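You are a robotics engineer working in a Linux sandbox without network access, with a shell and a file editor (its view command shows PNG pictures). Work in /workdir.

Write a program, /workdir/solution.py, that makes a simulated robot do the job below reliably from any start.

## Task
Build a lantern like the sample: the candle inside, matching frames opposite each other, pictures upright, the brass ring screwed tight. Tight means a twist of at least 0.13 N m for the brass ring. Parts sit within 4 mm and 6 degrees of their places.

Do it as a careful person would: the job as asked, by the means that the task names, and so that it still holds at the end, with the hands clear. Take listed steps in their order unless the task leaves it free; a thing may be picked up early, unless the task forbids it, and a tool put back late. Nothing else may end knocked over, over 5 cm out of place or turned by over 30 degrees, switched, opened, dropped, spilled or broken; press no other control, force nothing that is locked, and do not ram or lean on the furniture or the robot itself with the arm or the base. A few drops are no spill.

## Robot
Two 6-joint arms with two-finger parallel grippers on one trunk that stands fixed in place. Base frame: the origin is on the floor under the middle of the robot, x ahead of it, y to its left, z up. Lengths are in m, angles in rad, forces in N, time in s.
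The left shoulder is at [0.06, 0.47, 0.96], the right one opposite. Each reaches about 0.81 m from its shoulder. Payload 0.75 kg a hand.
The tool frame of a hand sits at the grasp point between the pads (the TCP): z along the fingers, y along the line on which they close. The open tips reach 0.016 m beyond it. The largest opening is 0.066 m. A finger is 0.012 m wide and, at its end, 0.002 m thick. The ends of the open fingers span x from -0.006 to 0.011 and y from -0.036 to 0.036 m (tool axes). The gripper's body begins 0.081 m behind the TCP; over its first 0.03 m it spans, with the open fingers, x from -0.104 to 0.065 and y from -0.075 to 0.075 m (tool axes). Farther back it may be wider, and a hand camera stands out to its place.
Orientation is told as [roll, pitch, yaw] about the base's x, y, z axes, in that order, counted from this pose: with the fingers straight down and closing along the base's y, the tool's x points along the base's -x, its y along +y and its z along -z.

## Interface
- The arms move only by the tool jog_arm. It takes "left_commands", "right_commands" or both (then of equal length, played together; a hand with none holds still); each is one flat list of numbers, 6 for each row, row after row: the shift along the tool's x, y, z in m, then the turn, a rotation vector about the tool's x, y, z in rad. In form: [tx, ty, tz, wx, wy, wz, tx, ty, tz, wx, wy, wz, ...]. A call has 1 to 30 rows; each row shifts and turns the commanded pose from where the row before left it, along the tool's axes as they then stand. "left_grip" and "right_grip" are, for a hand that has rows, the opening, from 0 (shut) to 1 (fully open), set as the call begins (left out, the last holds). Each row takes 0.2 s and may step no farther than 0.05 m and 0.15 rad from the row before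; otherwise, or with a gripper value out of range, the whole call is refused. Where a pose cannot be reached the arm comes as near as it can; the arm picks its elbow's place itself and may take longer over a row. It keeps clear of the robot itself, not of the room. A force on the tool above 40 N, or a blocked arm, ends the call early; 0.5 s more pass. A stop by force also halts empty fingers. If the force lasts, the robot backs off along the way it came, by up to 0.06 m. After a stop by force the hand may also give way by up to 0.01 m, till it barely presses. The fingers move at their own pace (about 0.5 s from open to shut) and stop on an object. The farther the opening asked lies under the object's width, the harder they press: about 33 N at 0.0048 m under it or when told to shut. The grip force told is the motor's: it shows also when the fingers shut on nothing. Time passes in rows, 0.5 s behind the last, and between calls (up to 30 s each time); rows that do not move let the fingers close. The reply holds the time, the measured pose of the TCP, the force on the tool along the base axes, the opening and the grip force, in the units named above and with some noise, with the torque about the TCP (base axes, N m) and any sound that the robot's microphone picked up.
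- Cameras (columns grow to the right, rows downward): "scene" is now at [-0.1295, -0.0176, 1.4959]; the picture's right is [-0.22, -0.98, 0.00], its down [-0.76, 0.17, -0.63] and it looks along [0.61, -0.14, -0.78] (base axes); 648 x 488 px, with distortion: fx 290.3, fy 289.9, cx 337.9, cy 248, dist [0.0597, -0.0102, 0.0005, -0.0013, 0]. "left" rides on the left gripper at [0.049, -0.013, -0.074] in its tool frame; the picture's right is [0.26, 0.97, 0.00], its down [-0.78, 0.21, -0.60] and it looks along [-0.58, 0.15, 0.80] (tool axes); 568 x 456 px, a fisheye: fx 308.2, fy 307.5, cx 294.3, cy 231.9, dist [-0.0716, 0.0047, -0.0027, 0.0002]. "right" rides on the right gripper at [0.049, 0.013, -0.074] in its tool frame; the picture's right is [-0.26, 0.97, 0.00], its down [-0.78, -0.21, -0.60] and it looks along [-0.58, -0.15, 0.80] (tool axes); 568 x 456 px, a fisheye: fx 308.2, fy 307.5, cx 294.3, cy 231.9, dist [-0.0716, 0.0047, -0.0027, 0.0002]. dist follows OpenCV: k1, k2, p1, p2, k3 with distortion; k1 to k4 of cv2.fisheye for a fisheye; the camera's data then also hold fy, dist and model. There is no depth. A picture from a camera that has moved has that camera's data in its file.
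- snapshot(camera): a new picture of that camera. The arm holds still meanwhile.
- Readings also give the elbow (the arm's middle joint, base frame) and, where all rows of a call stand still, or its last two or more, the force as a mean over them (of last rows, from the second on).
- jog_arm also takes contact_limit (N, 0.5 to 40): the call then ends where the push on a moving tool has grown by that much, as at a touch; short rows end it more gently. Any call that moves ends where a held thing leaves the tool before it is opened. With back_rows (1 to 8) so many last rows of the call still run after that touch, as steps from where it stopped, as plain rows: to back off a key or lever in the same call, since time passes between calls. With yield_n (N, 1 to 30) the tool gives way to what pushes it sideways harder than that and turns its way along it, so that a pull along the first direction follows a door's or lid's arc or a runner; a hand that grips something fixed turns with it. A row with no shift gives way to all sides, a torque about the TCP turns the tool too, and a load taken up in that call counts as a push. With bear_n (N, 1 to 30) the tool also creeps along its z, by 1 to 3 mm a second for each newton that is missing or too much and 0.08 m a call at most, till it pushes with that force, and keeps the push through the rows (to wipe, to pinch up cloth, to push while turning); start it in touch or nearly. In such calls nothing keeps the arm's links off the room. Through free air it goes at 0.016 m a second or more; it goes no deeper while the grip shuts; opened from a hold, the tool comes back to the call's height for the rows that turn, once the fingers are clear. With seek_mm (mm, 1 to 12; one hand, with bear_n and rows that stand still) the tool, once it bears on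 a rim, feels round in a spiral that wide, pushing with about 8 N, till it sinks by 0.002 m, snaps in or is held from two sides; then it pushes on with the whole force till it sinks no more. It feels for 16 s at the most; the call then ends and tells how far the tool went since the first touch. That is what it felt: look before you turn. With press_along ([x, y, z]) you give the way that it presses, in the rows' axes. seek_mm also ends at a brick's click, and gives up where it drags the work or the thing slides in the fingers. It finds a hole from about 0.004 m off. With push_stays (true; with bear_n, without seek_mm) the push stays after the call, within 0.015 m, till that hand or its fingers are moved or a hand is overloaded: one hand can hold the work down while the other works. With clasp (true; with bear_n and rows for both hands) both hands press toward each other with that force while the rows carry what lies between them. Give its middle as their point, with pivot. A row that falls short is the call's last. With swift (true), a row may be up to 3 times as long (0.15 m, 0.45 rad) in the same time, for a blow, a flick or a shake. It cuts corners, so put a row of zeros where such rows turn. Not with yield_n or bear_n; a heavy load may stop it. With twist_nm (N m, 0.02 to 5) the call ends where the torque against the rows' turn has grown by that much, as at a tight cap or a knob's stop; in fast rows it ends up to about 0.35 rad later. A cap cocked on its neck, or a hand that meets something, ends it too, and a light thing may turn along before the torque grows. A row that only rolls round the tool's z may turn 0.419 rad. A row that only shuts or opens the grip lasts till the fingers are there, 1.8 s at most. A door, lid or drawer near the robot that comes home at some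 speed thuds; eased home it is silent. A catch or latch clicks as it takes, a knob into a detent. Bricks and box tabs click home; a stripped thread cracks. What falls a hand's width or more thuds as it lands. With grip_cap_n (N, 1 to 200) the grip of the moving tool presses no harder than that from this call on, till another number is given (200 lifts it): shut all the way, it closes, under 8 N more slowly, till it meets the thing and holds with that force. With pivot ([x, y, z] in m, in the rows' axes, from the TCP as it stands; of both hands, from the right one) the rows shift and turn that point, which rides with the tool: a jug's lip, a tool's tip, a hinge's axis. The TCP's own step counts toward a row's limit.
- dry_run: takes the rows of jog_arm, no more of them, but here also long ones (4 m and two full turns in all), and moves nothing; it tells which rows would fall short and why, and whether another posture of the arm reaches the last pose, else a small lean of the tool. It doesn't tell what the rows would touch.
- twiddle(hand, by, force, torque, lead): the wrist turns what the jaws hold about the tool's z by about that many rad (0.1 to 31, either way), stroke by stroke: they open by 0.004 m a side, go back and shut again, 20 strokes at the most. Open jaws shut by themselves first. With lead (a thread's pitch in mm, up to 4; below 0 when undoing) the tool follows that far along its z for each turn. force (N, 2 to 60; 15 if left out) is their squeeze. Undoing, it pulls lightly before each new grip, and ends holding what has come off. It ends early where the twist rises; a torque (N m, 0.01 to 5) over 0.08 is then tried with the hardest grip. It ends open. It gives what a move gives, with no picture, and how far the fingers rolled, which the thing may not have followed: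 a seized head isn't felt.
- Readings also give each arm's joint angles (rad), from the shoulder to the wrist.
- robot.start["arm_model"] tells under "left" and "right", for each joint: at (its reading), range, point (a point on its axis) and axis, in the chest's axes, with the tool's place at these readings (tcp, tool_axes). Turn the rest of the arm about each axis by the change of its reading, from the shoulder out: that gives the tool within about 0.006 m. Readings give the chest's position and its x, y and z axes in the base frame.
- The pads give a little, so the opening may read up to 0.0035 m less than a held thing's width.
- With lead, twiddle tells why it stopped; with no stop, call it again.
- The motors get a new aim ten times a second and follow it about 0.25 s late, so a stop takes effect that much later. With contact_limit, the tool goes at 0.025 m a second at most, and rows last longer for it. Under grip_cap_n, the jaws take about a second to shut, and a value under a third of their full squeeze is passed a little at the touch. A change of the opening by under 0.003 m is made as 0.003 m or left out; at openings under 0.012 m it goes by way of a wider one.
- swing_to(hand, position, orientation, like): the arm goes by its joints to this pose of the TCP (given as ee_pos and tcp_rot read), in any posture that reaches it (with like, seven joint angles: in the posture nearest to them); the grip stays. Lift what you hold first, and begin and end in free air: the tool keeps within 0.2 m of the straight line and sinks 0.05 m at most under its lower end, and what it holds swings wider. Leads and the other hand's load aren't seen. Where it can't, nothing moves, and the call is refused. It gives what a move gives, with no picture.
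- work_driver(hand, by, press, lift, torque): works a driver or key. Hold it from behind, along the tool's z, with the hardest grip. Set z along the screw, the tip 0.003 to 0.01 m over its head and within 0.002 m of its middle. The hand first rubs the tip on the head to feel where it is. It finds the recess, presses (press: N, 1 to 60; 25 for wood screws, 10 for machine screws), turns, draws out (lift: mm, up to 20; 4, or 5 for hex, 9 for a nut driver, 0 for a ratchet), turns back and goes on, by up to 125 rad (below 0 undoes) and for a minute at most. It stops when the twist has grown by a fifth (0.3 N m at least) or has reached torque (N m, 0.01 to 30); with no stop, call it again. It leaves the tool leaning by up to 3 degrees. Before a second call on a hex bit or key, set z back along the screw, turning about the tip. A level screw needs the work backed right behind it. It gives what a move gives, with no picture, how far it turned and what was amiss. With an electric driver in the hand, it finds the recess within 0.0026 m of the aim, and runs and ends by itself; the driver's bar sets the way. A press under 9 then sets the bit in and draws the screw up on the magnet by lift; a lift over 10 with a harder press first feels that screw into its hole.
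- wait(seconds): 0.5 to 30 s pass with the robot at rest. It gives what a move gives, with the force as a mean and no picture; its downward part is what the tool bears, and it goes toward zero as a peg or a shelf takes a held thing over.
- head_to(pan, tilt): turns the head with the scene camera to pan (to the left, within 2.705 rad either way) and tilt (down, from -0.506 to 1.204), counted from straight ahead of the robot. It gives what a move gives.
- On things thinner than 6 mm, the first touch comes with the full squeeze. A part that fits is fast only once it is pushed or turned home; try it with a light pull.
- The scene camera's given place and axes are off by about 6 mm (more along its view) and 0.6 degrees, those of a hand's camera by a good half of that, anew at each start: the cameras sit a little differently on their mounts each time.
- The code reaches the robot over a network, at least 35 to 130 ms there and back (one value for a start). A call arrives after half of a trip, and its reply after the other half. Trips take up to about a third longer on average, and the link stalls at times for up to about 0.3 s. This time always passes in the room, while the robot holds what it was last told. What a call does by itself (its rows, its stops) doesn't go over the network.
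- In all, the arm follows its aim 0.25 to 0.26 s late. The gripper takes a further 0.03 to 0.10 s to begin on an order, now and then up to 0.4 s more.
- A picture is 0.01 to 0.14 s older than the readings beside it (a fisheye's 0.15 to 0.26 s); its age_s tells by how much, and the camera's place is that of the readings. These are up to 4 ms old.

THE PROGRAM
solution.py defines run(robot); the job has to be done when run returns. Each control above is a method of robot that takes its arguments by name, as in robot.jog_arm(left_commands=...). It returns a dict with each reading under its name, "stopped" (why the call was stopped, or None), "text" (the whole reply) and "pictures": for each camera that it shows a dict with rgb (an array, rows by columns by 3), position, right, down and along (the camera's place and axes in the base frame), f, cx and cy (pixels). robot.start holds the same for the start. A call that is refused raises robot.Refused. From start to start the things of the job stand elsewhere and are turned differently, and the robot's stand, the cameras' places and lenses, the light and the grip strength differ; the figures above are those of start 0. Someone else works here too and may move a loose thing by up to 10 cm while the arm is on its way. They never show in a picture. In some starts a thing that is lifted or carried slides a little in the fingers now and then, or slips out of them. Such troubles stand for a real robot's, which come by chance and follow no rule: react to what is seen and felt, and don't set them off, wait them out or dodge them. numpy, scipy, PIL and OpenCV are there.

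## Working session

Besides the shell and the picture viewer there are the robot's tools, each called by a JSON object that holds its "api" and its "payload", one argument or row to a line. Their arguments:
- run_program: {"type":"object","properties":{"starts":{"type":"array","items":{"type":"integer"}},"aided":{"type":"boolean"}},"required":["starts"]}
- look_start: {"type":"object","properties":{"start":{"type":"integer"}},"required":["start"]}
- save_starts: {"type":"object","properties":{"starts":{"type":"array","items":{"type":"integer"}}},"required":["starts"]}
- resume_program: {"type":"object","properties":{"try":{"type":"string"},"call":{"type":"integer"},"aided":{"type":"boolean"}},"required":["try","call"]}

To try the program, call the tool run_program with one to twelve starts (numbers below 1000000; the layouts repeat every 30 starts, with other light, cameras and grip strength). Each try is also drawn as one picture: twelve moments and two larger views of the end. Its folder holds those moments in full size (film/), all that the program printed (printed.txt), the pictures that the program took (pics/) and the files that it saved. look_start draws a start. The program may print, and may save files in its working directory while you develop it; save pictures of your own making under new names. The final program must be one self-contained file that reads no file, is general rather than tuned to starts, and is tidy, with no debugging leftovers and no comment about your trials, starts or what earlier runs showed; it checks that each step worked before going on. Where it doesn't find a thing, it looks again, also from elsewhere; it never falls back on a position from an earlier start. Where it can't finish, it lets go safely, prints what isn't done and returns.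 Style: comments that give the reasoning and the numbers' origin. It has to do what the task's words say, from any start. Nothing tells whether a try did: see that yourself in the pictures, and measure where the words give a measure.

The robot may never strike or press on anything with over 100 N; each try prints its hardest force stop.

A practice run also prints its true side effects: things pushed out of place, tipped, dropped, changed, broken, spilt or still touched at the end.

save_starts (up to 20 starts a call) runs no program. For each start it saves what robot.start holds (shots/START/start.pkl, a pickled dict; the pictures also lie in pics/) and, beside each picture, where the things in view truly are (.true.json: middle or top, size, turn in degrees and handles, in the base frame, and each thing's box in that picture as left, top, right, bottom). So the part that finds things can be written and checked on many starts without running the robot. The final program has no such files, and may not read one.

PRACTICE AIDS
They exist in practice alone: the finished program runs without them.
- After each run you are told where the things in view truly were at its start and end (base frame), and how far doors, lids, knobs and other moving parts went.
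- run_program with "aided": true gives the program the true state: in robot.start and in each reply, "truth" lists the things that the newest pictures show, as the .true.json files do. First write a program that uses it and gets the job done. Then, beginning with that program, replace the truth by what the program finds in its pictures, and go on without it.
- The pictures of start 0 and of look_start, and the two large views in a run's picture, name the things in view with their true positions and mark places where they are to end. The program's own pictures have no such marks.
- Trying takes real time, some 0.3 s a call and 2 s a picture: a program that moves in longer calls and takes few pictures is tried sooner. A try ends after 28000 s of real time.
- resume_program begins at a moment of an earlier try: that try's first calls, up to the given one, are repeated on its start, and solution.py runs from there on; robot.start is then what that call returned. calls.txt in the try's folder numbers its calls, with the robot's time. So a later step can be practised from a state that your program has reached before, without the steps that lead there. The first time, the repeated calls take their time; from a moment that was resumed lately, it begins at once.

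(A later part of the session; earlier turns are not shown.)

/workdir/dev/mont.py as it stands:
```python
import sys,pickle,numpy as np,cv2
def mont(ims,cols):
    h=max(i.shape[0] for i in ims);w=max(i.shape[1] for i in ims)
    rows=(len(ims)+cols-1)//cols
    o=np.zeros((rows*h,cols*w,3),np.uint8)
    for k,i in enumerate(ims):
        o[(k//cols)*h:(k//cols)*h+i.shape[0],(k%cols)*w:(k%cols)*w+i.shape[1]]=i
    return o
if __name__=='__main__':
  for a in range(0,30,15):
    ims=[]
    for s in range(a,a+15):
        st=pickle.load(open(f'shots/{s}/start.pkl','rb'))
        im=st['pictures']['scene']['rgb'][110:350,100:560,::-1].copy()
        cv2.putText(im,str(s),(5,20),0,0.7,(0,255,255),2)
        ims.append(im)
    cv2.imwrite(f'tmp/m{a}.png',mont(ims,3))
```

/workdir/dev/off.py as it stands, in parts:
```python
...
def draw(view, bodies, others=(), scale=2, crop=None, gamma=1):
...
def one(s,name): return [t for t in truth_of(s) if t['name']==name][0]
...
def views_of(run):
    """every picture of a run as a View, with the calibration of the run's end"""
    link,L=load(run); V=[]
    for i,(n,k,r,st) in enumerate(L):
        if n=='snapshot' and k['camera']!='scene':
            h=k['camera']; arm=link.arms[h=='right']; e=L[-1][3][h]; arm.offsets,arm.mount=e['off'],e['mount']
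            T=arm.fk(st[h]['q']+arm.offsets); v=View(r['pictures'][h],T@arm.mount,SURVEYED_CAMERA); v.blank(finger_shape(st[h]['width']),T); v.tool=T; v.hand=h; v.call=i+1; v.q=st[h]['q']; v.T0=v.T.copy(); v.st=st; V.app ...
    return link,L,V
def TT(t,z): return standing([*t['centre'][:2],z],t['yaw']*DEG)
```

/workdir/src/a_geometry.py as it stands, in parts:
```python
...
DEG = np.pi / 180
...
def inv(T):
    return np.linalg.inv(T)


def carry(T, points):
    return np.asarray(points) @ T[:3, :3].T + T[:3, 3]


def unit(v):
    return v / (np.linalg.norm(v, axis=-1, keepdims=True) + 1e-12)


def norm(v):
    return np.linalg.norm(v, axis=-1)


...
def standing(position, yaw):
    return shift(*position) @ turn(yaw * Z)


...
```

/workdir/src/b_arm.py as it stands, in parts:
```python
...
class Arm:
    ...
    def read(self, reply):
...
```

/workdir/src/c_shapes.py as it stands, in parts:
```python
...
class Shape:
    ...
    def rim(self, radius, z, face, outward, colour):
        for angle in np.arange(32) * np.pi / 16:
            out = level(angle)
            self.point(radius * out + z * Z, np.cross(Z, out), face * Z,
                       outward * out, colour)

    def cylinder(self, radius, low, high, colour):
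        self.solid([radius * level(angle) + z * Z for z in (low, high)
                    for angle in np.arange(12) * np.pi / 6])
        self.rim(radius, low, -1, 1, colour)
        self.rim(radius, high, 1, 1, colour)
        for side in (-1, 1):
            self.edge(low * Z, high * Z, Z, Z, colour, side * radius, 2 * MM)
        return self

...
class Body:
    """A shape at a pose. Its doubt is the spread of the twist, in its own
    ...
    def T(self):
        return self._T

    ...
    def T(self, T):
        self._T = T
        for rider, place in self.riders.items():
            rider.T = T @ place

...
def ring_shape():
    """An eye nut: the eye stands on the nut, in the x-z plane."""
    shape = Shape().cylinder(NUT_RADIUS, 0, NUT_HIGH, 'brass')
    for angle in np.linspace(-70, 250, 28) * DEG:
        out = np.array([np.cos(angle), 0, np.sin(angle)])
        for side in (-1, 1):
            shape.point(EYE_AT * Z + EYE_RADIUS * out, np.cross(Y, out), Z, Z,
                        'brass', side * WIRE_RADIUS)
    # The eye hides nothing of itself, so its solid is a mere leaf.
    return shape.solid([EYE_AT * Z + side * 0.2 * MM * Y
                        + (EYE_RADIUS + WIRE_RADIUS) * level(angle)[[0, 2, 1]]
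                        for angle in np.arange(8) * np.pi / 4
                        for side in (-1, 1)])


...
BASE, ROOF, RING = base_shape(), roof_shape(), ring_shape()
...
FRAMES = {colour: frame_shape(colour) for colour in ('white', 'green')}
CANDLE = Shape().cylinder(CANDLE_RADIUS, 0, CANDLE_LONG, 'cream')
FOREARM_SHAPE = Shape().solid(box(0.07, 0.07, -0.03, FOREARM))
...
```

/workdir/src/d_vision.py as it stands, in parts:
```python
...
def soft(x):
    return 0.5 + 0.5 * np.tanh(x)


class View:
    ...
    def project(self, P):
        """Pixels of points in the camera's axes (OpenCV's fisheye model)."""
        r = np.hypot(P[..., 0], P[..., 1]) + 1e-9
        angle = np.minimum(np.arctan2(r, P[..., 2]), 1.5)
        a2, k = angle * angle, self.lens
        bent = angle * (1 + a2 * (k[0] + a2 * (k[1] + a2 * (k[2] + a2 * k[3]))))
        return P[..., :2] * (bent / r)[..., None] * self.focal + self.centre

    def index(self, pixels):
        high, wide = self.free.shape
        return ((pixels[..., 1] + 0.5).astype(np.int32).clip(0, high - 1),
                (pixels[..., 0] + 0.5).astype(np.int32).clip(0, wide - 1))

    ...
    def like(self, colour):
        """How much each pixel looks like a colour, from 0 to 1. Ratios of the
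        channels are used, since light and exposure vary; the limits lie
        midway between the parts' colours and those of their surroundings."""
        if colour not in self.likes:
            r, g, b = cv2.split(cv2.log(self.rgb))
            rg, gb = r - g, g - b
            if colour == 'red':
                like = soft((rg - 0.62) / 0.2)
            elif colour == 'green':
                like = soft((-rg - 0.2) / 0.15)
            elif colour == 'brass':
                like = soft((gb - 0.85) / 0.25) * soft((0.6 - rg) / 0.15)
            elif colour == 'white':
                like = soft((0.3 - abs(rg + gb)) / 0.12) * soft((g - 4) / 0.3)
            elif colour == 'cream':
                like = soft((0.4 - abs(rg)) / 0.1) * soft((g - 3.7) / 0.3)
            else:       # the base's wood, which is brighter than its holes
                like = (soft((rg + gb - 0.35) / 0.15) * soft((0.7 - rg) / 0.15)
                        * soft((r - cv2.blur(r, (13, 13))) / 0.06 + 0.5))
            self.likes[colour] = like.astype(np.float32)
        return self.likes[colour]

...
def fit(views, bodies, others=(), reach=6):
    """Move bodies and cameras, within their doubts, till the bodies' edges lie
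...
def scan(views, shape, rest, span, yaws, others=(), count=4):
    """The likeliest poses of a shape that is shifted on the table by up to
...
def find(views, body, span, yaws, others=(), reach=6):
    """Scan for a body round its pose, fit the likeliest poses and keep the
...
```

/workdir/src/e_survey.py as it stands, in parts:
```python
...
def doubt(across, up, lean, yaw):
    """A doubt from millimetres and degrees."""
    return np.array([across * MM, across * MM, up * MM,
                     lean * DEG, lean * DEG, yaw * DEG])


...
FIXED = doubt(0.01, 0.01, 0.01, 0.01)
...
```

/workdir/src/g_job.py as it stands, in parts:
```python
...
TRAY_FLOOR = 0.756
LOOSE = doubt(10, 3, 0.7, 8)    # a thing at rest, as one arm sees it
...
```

View /workdir/tmp/a.png

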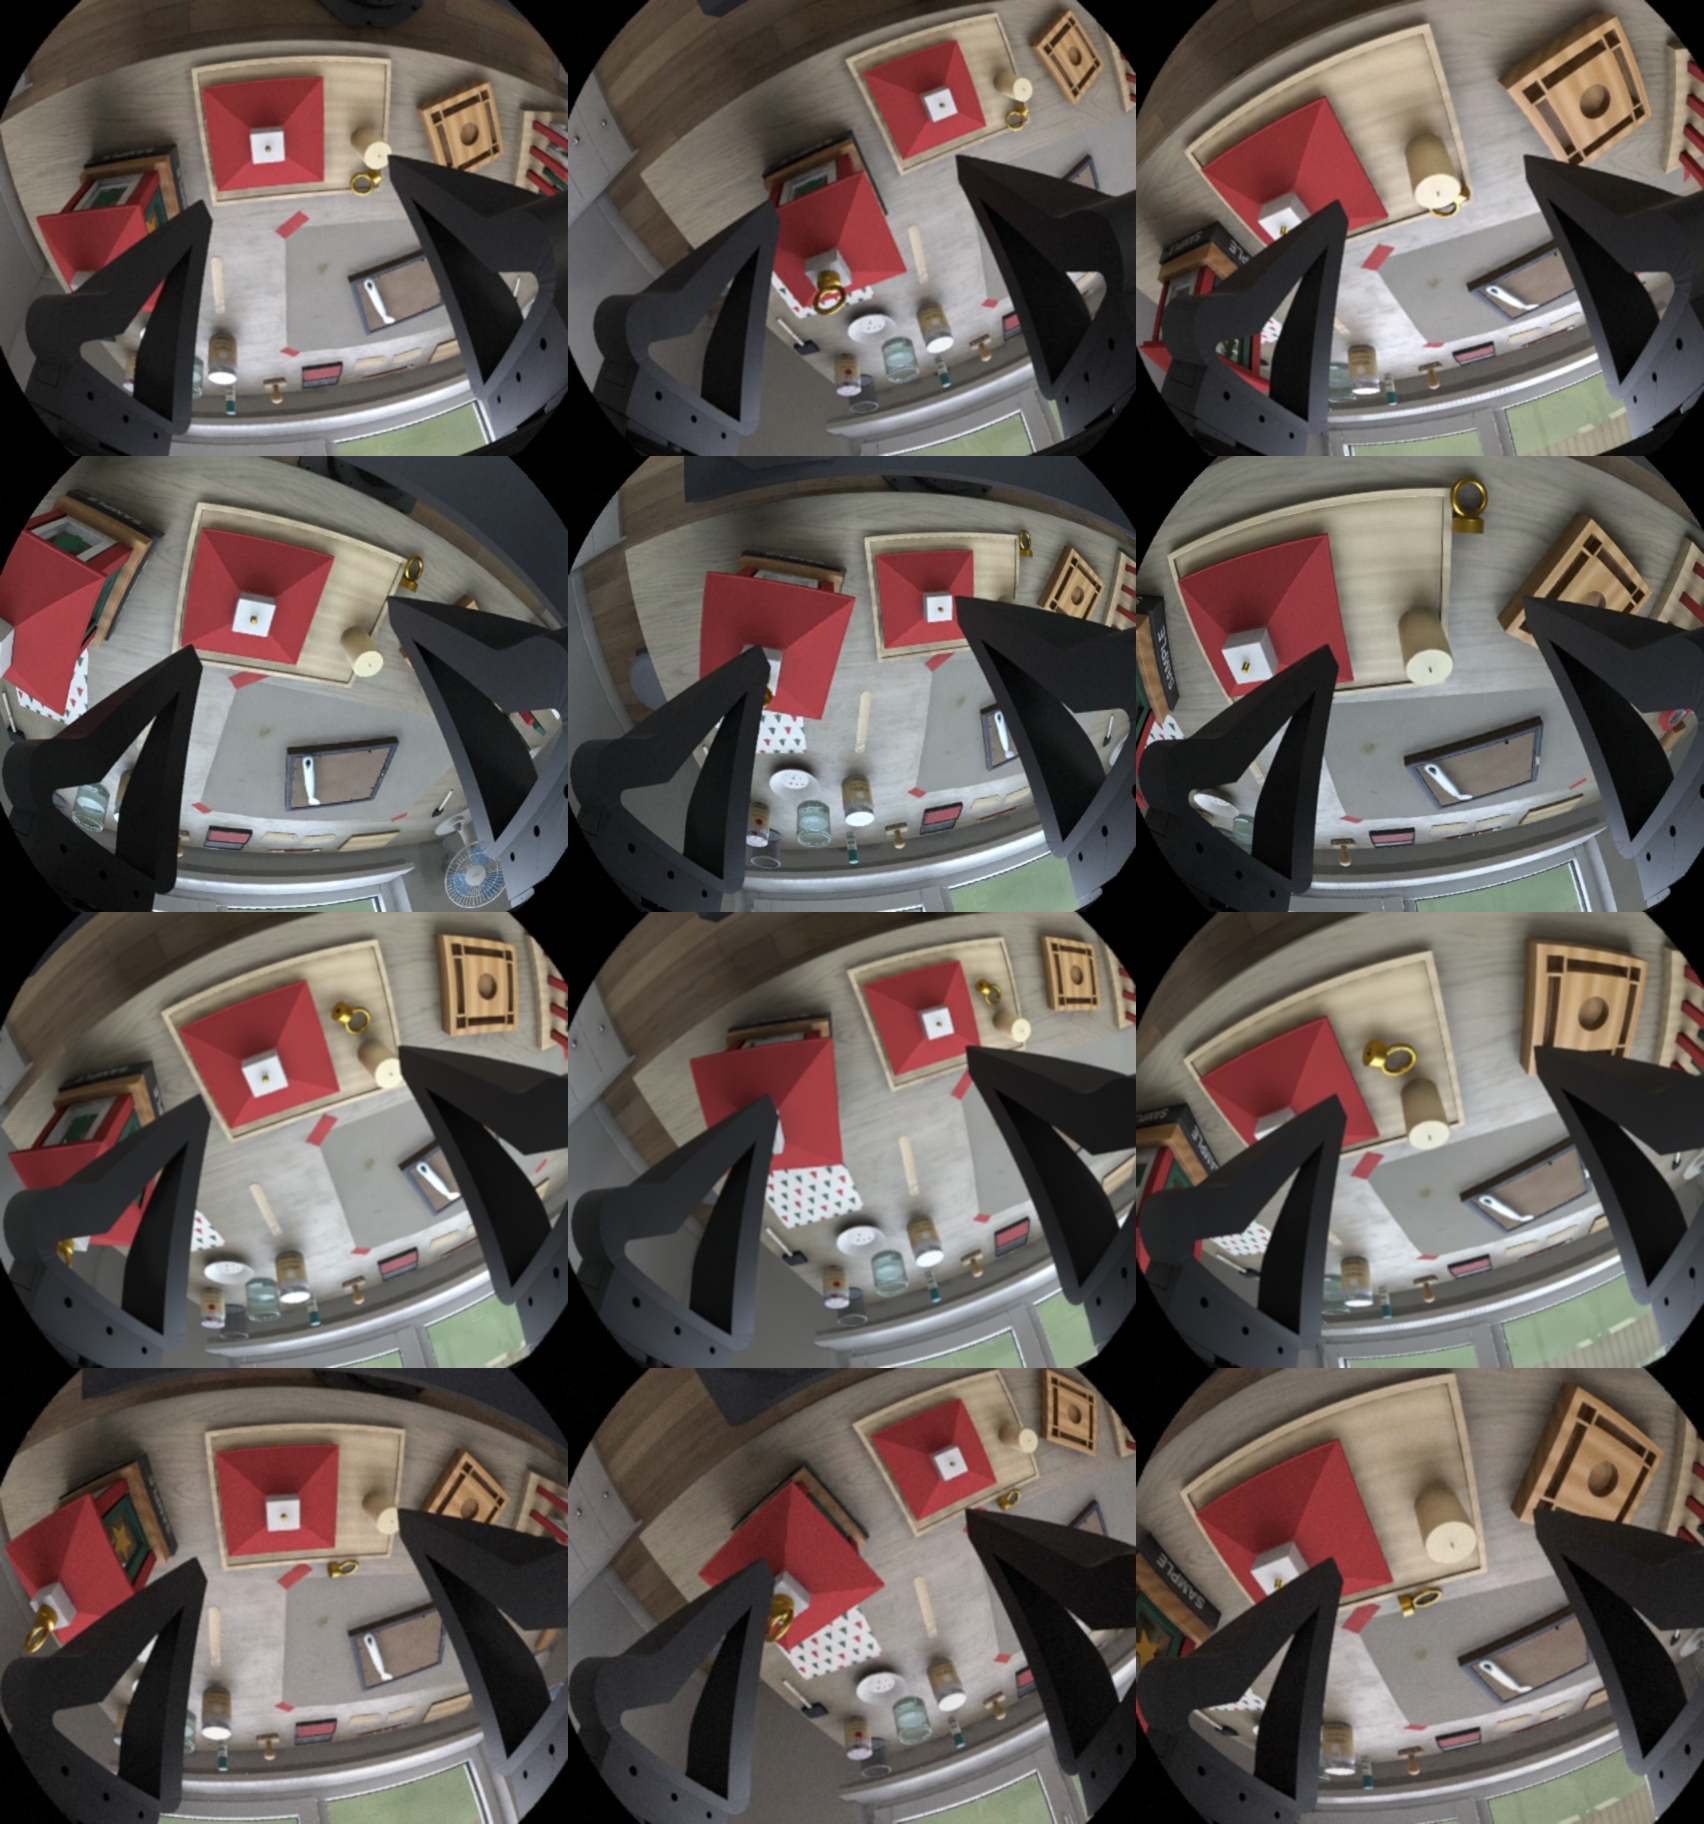

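```bash
cd /workdir
cat > tmp/t1.py <<'E'
exec(open('/workdir/dev/off.py').read())
ims=[]
for run in ['014_start7','014_start28','014_start12','014_start2','013_start4','013_start9','013_start13','013_start20']:
    s=int(run.split('start')[1])
    link,L,V=views_of(run); vs=V[7:10]
    for v in vs: v.doubt=FIXED
    b=np.array(one(s,'lantern base')['centre'])
    t0=time.time()
    roof=Body('roof',ROOF,standing((b[0],b[1]-.29,TRAY_FLOOR),0),LOOSE)
    find(vs[:1],roof,.12,np.arange(0,90,7.5)*DEG); t1=time.time()
    e=lambda x,n:(x.T[:2,3]-one(s,n)['centre'][:2])*1e3
    sample=Body('sample',ROOF,standing((*(roof.T[:2,3]-[0,.21]),.897),0),LOOSE)
    find(vs[1:2],sample,.12,np.arange(0,90,7.5)*DEG); t2=time.time()
    candle=Body('candle',CANDLE,standing((*(roof.T[:2,3]+[0,.12]),TRAY_FLOOR),0),doubt(10,3,.7,.01))
    find(vs[:1],candle,.12,[0],[roof]); t3=time.time()
    print(s,'roof %.2f'%roof.support,roof.seen,e(roof,'lantern roof'),'%.3f'%roof.T[2,3],'| sample %.2f'%sample.support,sample.seen,(sample.T[:3,3]-roof.T[:3,3])*1e3,'| candle %.2f'%candle.support,candle.seen,e(candle,'cream candle'),'t',np.diff([t0,t1,t2,t3]))
    ims+= [draw(vs[0],[roof,candle,sample],scale=1),draw(vs[1],[roof,candle,sample],scale=1)]
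cv2.imwrite('tmp/a.png',mont([i[:330] for i in ims],4))
E
python3 tmp/t1.py
```

```text
7 roof 0.98 208 [-1.19 -4.48] 0.752 | sample 0.89 184 [  73.88 -196.58  140.07] | candle 0.78 54 [ -16.63 -134.55] t [0.56 0.64 0.16]
28 roof 1.00 199 [6.24 2.4 ] 0.755 | sample 0.99 123 [  -5.12 -211.91  141.05] | candle 0.79 108 [6.83 4.63] t [0.5  0.52 0.11]
12 roof 0.85 208 [ 0.09 -3.35] 0.754 | sample 0.98 107 [ -11.08 -216.29  141.79] | candle 0.71 45 [ -46.3  -126.68] t [0.46 0.47 0.11]
2 roof 0.99 208 [-0.64  1.43] 0.754 | sample 0.96 158 [   6.   -227.31  142.51] | candle 0.74 46 [  -7.22 -127.49] t [0.49 0.52 0.11]
4 roof 1.00 208 [5.6  5.59] 0.755 | sample 0.96 212 [ -14.25 -190.46  142.77] | candle 0.66 106 [-118.11    6.51] t [0.46 0.6  0.13]
9 roof 0.92 220 [-2.55  3.26] 0.755 | sample 0.95 212 [  -3.89 -229.97  141.53] | candle 0.55 106 [-162.17  -43.1 ] t [0.53 0.6  0.12]
13 roof 0.96 221 [-1.21 -3.7 ] 0.755 | sample 0.93 207 [   5.02 -206.72  141.93] | candle 0.66 108 [-131.01  110.17] t [0.48 0.6  0.13]
20 roof 0.99 205 [-2.2  -7.69] 0.755 | sample 0.89 206 [  36.9  -206.75  140.51] | candle 0.59 105 [-153.45  -42.88] t [0.5  0.43 0.1 ]
```

View /workdir/tmp/a.png

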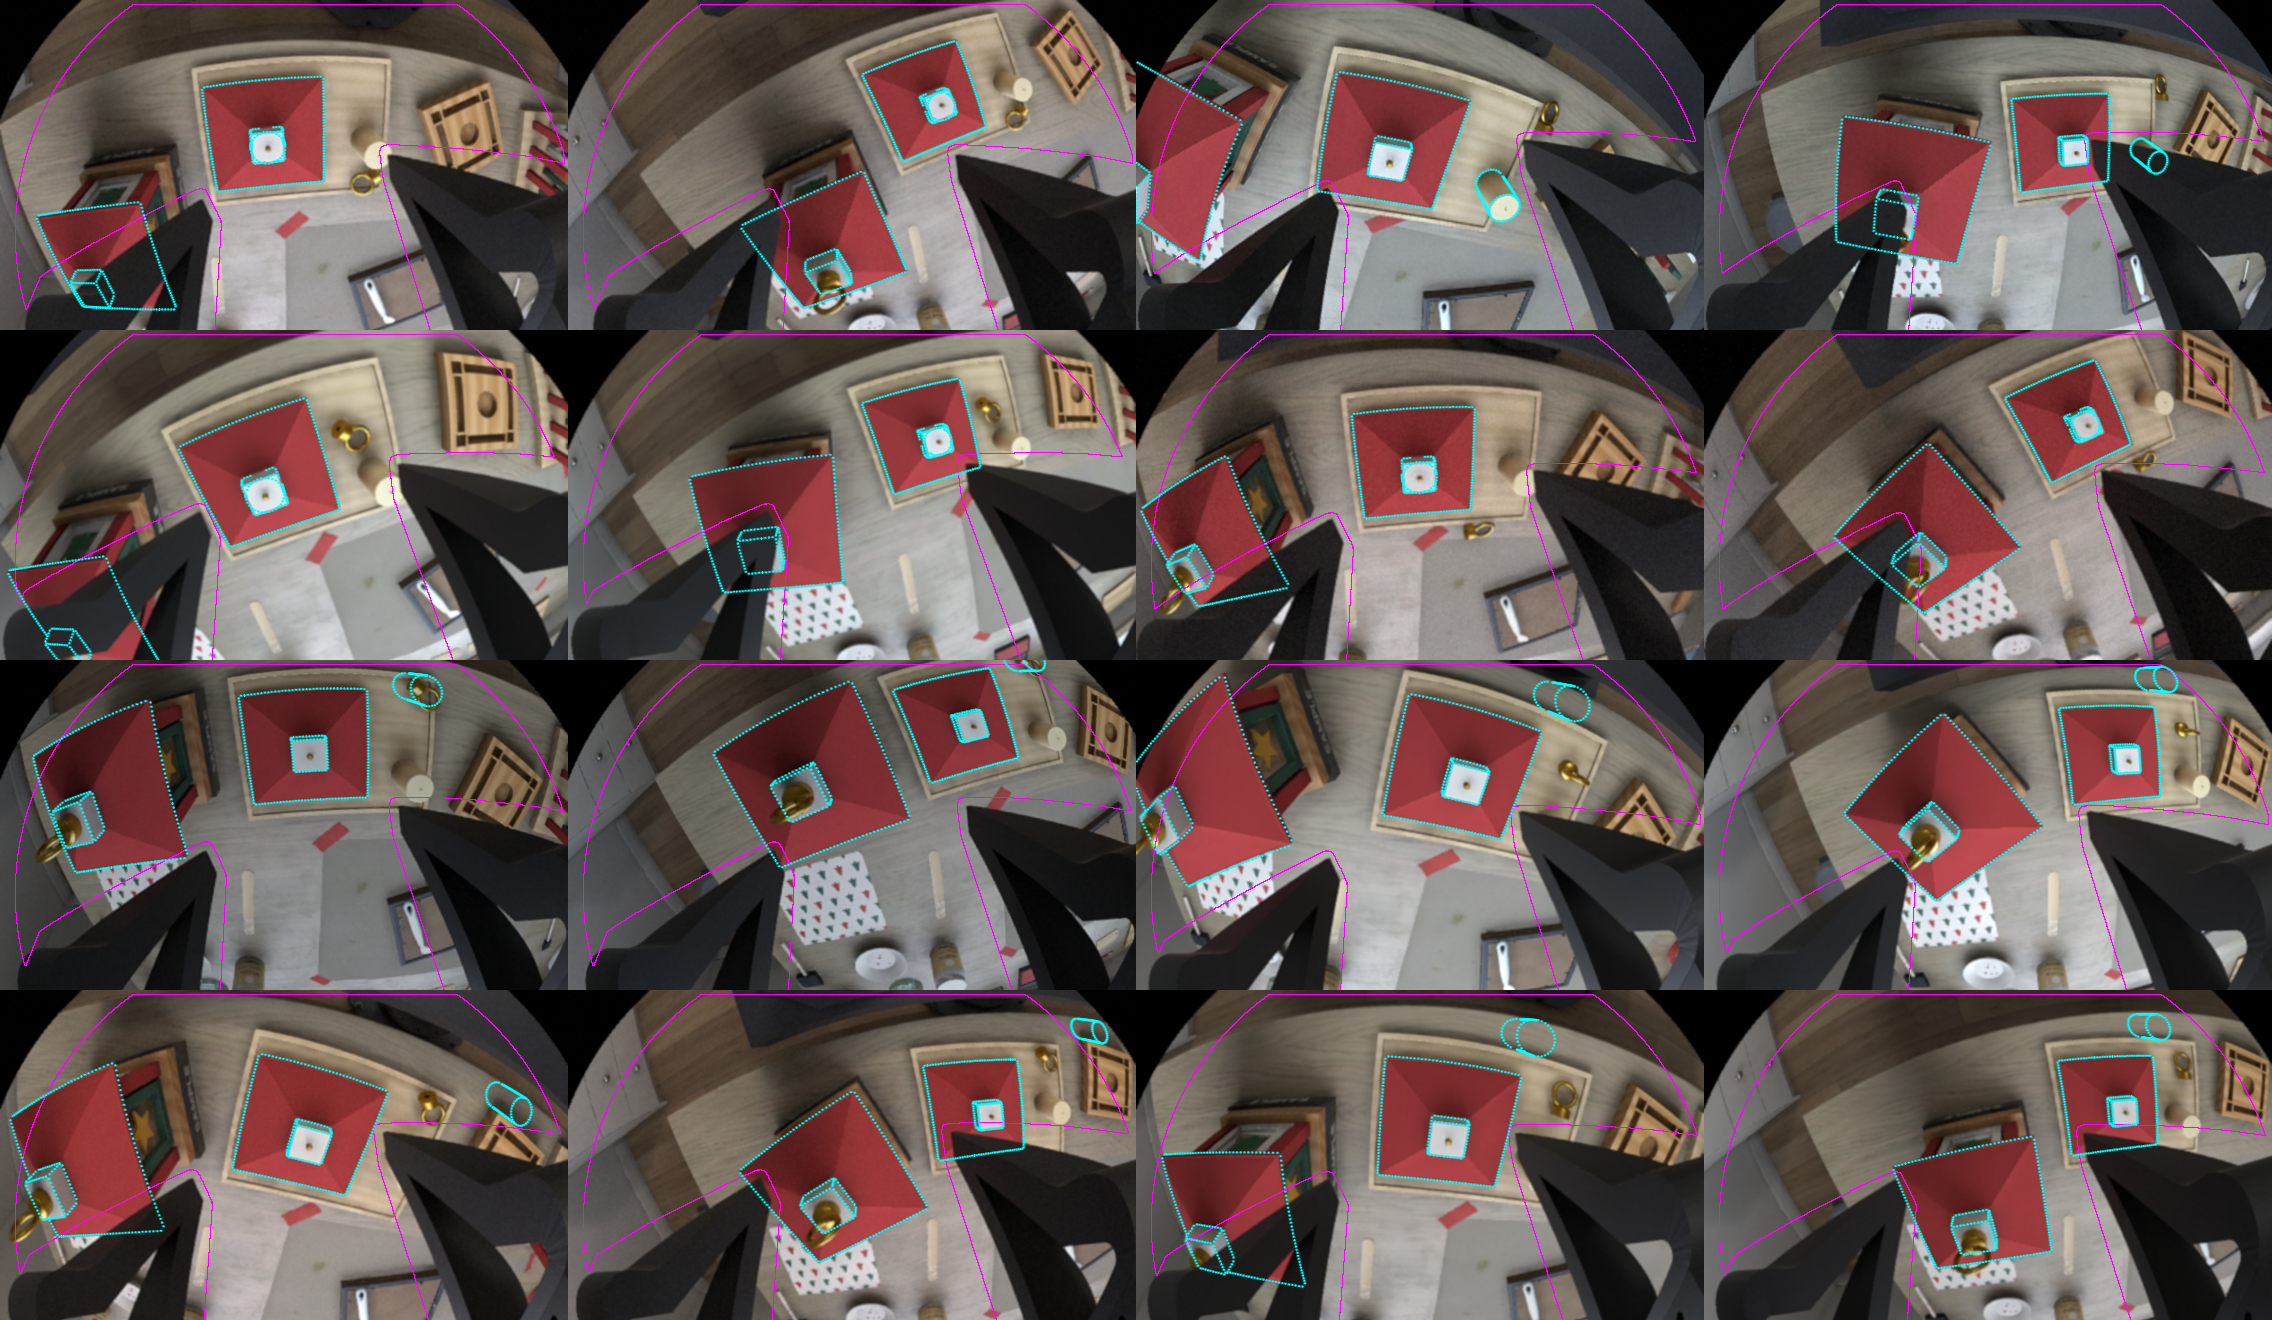

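```bash
cd /workdir; cat > tmp/t1.py <<'E'
exec(open('/workdir/dev/off.py').read())
ims=[]
for run in ['014_start7','014_start28','014_start12','014_start2','013_start4','013_start9','013_start13','013_start20']:
    s=int(run.split('start')[1])
    link,L,V=views_of(run); vs=V[7:10]
    for v in vs: v.doubt=FIXED
    roof=Body('roof',ROOF,TT(one(s,'lantern roof'),TRAY_FLOOR),LOOSE); find(vs[:1],roof,.02,[0])
    v=vs[2]
    c=Body('candle',CANDLE,TT(one(s,'cream candle'),TRAY_FLOOR),doubt(10,3,.7,.01)); find([v],c,.016,[0],[roof])
    def col(P):
        u=v.project(carry(inv(v.T),P)); x=v.rgb[v.index(u)]; r,g,b=np.log(x); return f'{np.exp(g):4.0f} {r-g:.2f} {g-b:.2f}'
    p=c.T[:3,3]; to=unit((v.T[:3,3]-p)*[1,1,0])
    print(s,'%.2f'%c.support,c.seen,'top',col(p+[.009,0,.06]),'side',col(p+to*.019+[0,0,.03]),'tray',col(carry(roof.T,[0,0,0])+[-.03,.085,0]),'cap',col(carry(roof.T,[.01,.01,.059])),'table',col(p*[1,1,0]+[.09,0,.75]))
    for sub in (vs[2:],vs):
        out=[]
        for T in scan(sub,CANDLE,standing((*(roof.T[:2,3]+[0,.12]),TRAY_FLOOR),0),.16,[0],[roof],4):
            d=Body('candle',CANDLE,T,c.doubt); fit(sub,[d],[roof]); out.append('%.0f:%.2f/%d'%(norm(d.T[:2,3]-p[:2])*1e3,d.support,d.seen))
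        print('      ',out)
    ims+=[draw(v,[c],scale=3,crop=400),cv2.resize(cv2.cvtColor((v.like('brass')*255).astype(np.uint8),cv2.COLOR_GRAY2BGR),(498,400))]
cv2.imwrite('tmp/a.png',mont(ims,4))
E
python3 tmp/t1.py; cat dev/mont.py
```

```text
7 0.85 107 top  249 0.03 0.07 side  132 0.15 0.31 tray  179 0.08 0.12 cap  121 0.06 0.09 table  167 0.04 0.03
       ['138:0.65/10', '0:0.85/107', '132:0.37/95', '161:0.47/106']
       ['132:0.66/101', '149:0.50/243', '1:0.71/310', '143:0.40/240']
28 0.80 107 top  225 -0.02 0.06 side  111 0.10 0.30 tray  181 0.02 0.10 cap  218 -0.06 -0.03 table  178 -0.02 -0.01
       ['142:0.65/19', '0:0.80/107', '158:0.56/73', '39:0.55/107']
       ['141:0.66/84', '183:0.39/205', '158:0.46/180', '0:0.80/215']
12 0.84 108 top  234 -0.00 0.06 side  111 0.14 0.29 tray  143 0.05 0.13 cap   41 -0.03 -0.02 table  237 -0.01 0.06
       ['0:0.83/108', '189:0.47/106', '173:0.28/40', '190:0.31/107']
       ['132:0.66/77', '179:0.41/183', '157:0.37/245', '4:0.82/258']
2 0.78 107 top  217 0.05 0.10 side  111 0.19 0.32 tray  161 0.11 0.14 cap   36 0.23 0.08 table   98 0.14 0.22
       ['153:0.58/108', '0:0.77/107', '140:0.55/26', '157:0.39/85']
       ['129:0.57/94', '137:0.61/118', '154:0.50/209', '135:0.50/122']
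4 0.78 106 top  200 -0.01 0.08 side  102 0.14 0.31 tray  134 0.07 0.15 cap  189 -0.03 -0.04 table  159 -0.01 -0.00
       ['122:0.72/27', '130:0.39/107', '192:0.60/77', '0:0.78/106']
       ['131:0.57/90', '191:0.56/124', '153:0.52/103', '147:0.46/204']
9 0.83 108 top  233 0.00 0.08 side  119 0.15 0.29 tray  157 0.05 0.13 cap  224 -0.03 -0.03 table  188 -0.01 -0.01
       ['164:0.57/103', '132:0.87/11', '83:0.24/53', '36:0.51/107']
       ['129:0.87/30', '177:0.63/221', '202:0.54/174', '153:0.51/157']
13 0.78 107 top  191 0.05 0.10 side  111 0.19 0.33 tray  135 0.12 0.16 cap   34 0.26 0.06 table  155 0.09 0.09
       ['196:0.40/64', '121:0.62/33', '31:0.48/107', '123:0.60/10']
       ['122:0.63/72', '151:0.54/235', '180:0.48/213', '134:0.62/239']
20 0.84 107 top  228 0.02 0.07 side  123 0.15 0.31 tray  145 0.08 0.15 cap   41 0.04 0.02 table  208 0.02 0.04
import sys,pickle,numpy as np,cv2
def mont(ims,cols):
    h=max(i.shape[0] for i in ims);w=max(i.shape[1] for i in ims)
    rows=(len(ims)+cols-1)//cols
    o=np.zeros((rows*h,cols*w,3),np.uint8)
    for k,i in enumerate(ims):
        o[(k//cols)*h:(k//cols)*h+i.shape[0],(k%cols)*w:(k%cols)*w+i.shape[1]]=i
    return o
if __name__=='__main__':
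  for a in range(0,30,15):
    ims=[]
    for s in range(a,a+15):
        st=pickle.load(open(f'shots/{s}/start.pkl','rb'))
        im=st['pictures']['scene']['rgb'][110:350,100:560,::-1].copy()
        cv2.putText(im,str(s),(5,20),0,0.7,(0,255,255),2)
        ims.append(im)
    cv2.imwrite(f'tmp/m{a}.png',mont(ims,3))Traceback (most recent call last):
  File "/workdir/tmp/t1.py", line 17, in <module>
    d=Body('candle',CANDLE,T,c.doubt); fit(sub,[d],[roof]); out.append('%.0f:%.2f/%d'%(norm(d.T[:2,3]-p[:2])*1e3,d.support,d.seen))
                                       ~~~^^^^^^^^^^^^^^^^
  File "/workdir/src/d_vision.py", line 215, in fit
    raise Trouble(f'the {bodies[0].name} is not in view')
Trouble: the candle is not in view
```

```bash
cd /workdir; python3 - <<'E'
import re
p='src/c_shapes.py'; s=open(p).read()
s=s.replace("""    def cylinder(self, radius, low, high, colour):""","""    def cylinder(self, radius, low, high, colour, top_colour):""")
s=s.replace("self.rim(radius, high, 1, 1, colour)","self.rim(radius, high, 1, 1, top_colour)")
s=s.replace("NUT_HIGH, 'brass')","NUT_HIGH, 'brass', 'brass')").replace("CANDLE_LONG, 'cream')","CANDLE_LONG, 'tan', 'cream')")
open(p,'w').write(s)
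p='src/d_vision.py'; s=open(p).read()
s=s.replace("""                like = soft((0.4 - abs(rg)) / 0.1) * soft((g - 3.7) / 0.3)
""","""                like = (soft((0.3 - abs(rg + gb)) / 0.08)
                        * soft((g - cv2.blur(g, (61, 61)) - 0.15) / 0.1))
            elif colour == 'tan':
                like = soft((0.14 - abs(gb - 0.33)) / 0.05) * soft((0.3 - rg) / 0.06)
""")
open(p,'w').write(s)
E
cat > tmp/t1.py <<'E'
exec(open('/workdir/dev/off.py').read())
ims=[]
for run in ['014_start7','014_start28','014_start12','014_start2','013_start4','013_start9','013_start13','013_start20']:
    s=int(run.split('start')[1])
    link,L,V=views_of(run); vs=V[7:10]
    for v in vs: v.doubt=FIXED
    roof=Body('roof',ROOF,TT(one(s,'lantern roof'),TRAY_FLOOR),LOOSE); find(vs[:1],roof,.02,[0])
    v=vs[2]
    c=Body('candle',CANDLE,TT(one(s,'cream candle'),TRAY_FLOOR),doubt(10,3,.7,.01)); find([v],c,.016,[0],[roof]); p=c.T[:3,3]
    print(s,'%.2f'%c.support,c.seen)
    for sub in (vs[2:],vs):
        out=[]
        for T in scan(sub,CANDLE,standing((*(roof.T[:2,3]+[0,.12]),TRAY_FLOOR),0),.16,[0],[roof],4):
            d=Body('candle',CANDLE,T,c.doubt)
            try: fit(sub,[d],[roof])
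            except Trouble: pass
            out.append('%.0f:%.2f/%d'%(norm(d.T[:2,3]-p[:2])*1e3,d.support,d.seen))
        print('      ',out)
    ims+=[draw(v,[c],scale=1)[:330],(np.dstack([v.like(k) for k in ('cream','tan','brass')])*255).astype(np.uint8)[:330]]
cv2.imwrite('tmp/a.png',mont(ims,4))
E
python3 tmp/t1.py
```

```text
7 0.88 107
       ['0:0.89/107', '5:0.61/107', '190:0.49/65', '128:0.27/86']
       ['3:0.68/310', '133:0.39/100', '159:0.36/153', '160:0.44/161']
28 0.83 107
       ['0:0.83/107', '3:0.62/107', '159:0.45/72', '217:0.30/40']
       ['1:0.78/215', '141:0.53/83', '177:0.30/216', '162:0.40/167']
12 0.87 108
       ['0:0.87/108', '221:0.46/58', '126:0.83/16', '186:0.28/107']
       ['4:0.83/259', '162:0.28/249', '132:0.50/75', '214:0.43/115']
2 0.76 107
       ['0:0.77/107', '3:0.62/107', '145:0.43/108', '135:0.52/30']
       ['4:0.61/294', '129:0.38/93', '148:0.39/221', '136:0.43/123']
4 0.73 106
       ['0:0.73/106', '132:0.59/31', '136:0.35/104', '190:0.53/75']
       ['131:0.58/90', '1:0.67/307', '148:0.36/204', '190:0.42/118']
9 0.84 108
       ['0:0.85/108', '5:0.63/107', '163:0.49/103', '216:0.77/41']
       ['1:0.74/216', '132:0.79/40', '161:0.48/126', '136:0.56/118']
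13 0.79 107
       ['0:0.77/107', '3:0.63/107', '195:1.00/25', '167:0.31/108']
       ['2:0.75/213', '122:0.51/72', '174:0.42/137', '154:0.57/46']
20 0.90 107
       ['0:0.89/108', '207:0.30/26', '211:0.41/49', '189:0.41/85']
       ['3:0.84/175', '194:0.35/143', '196:0.51/140', '187:0.42/156']
```

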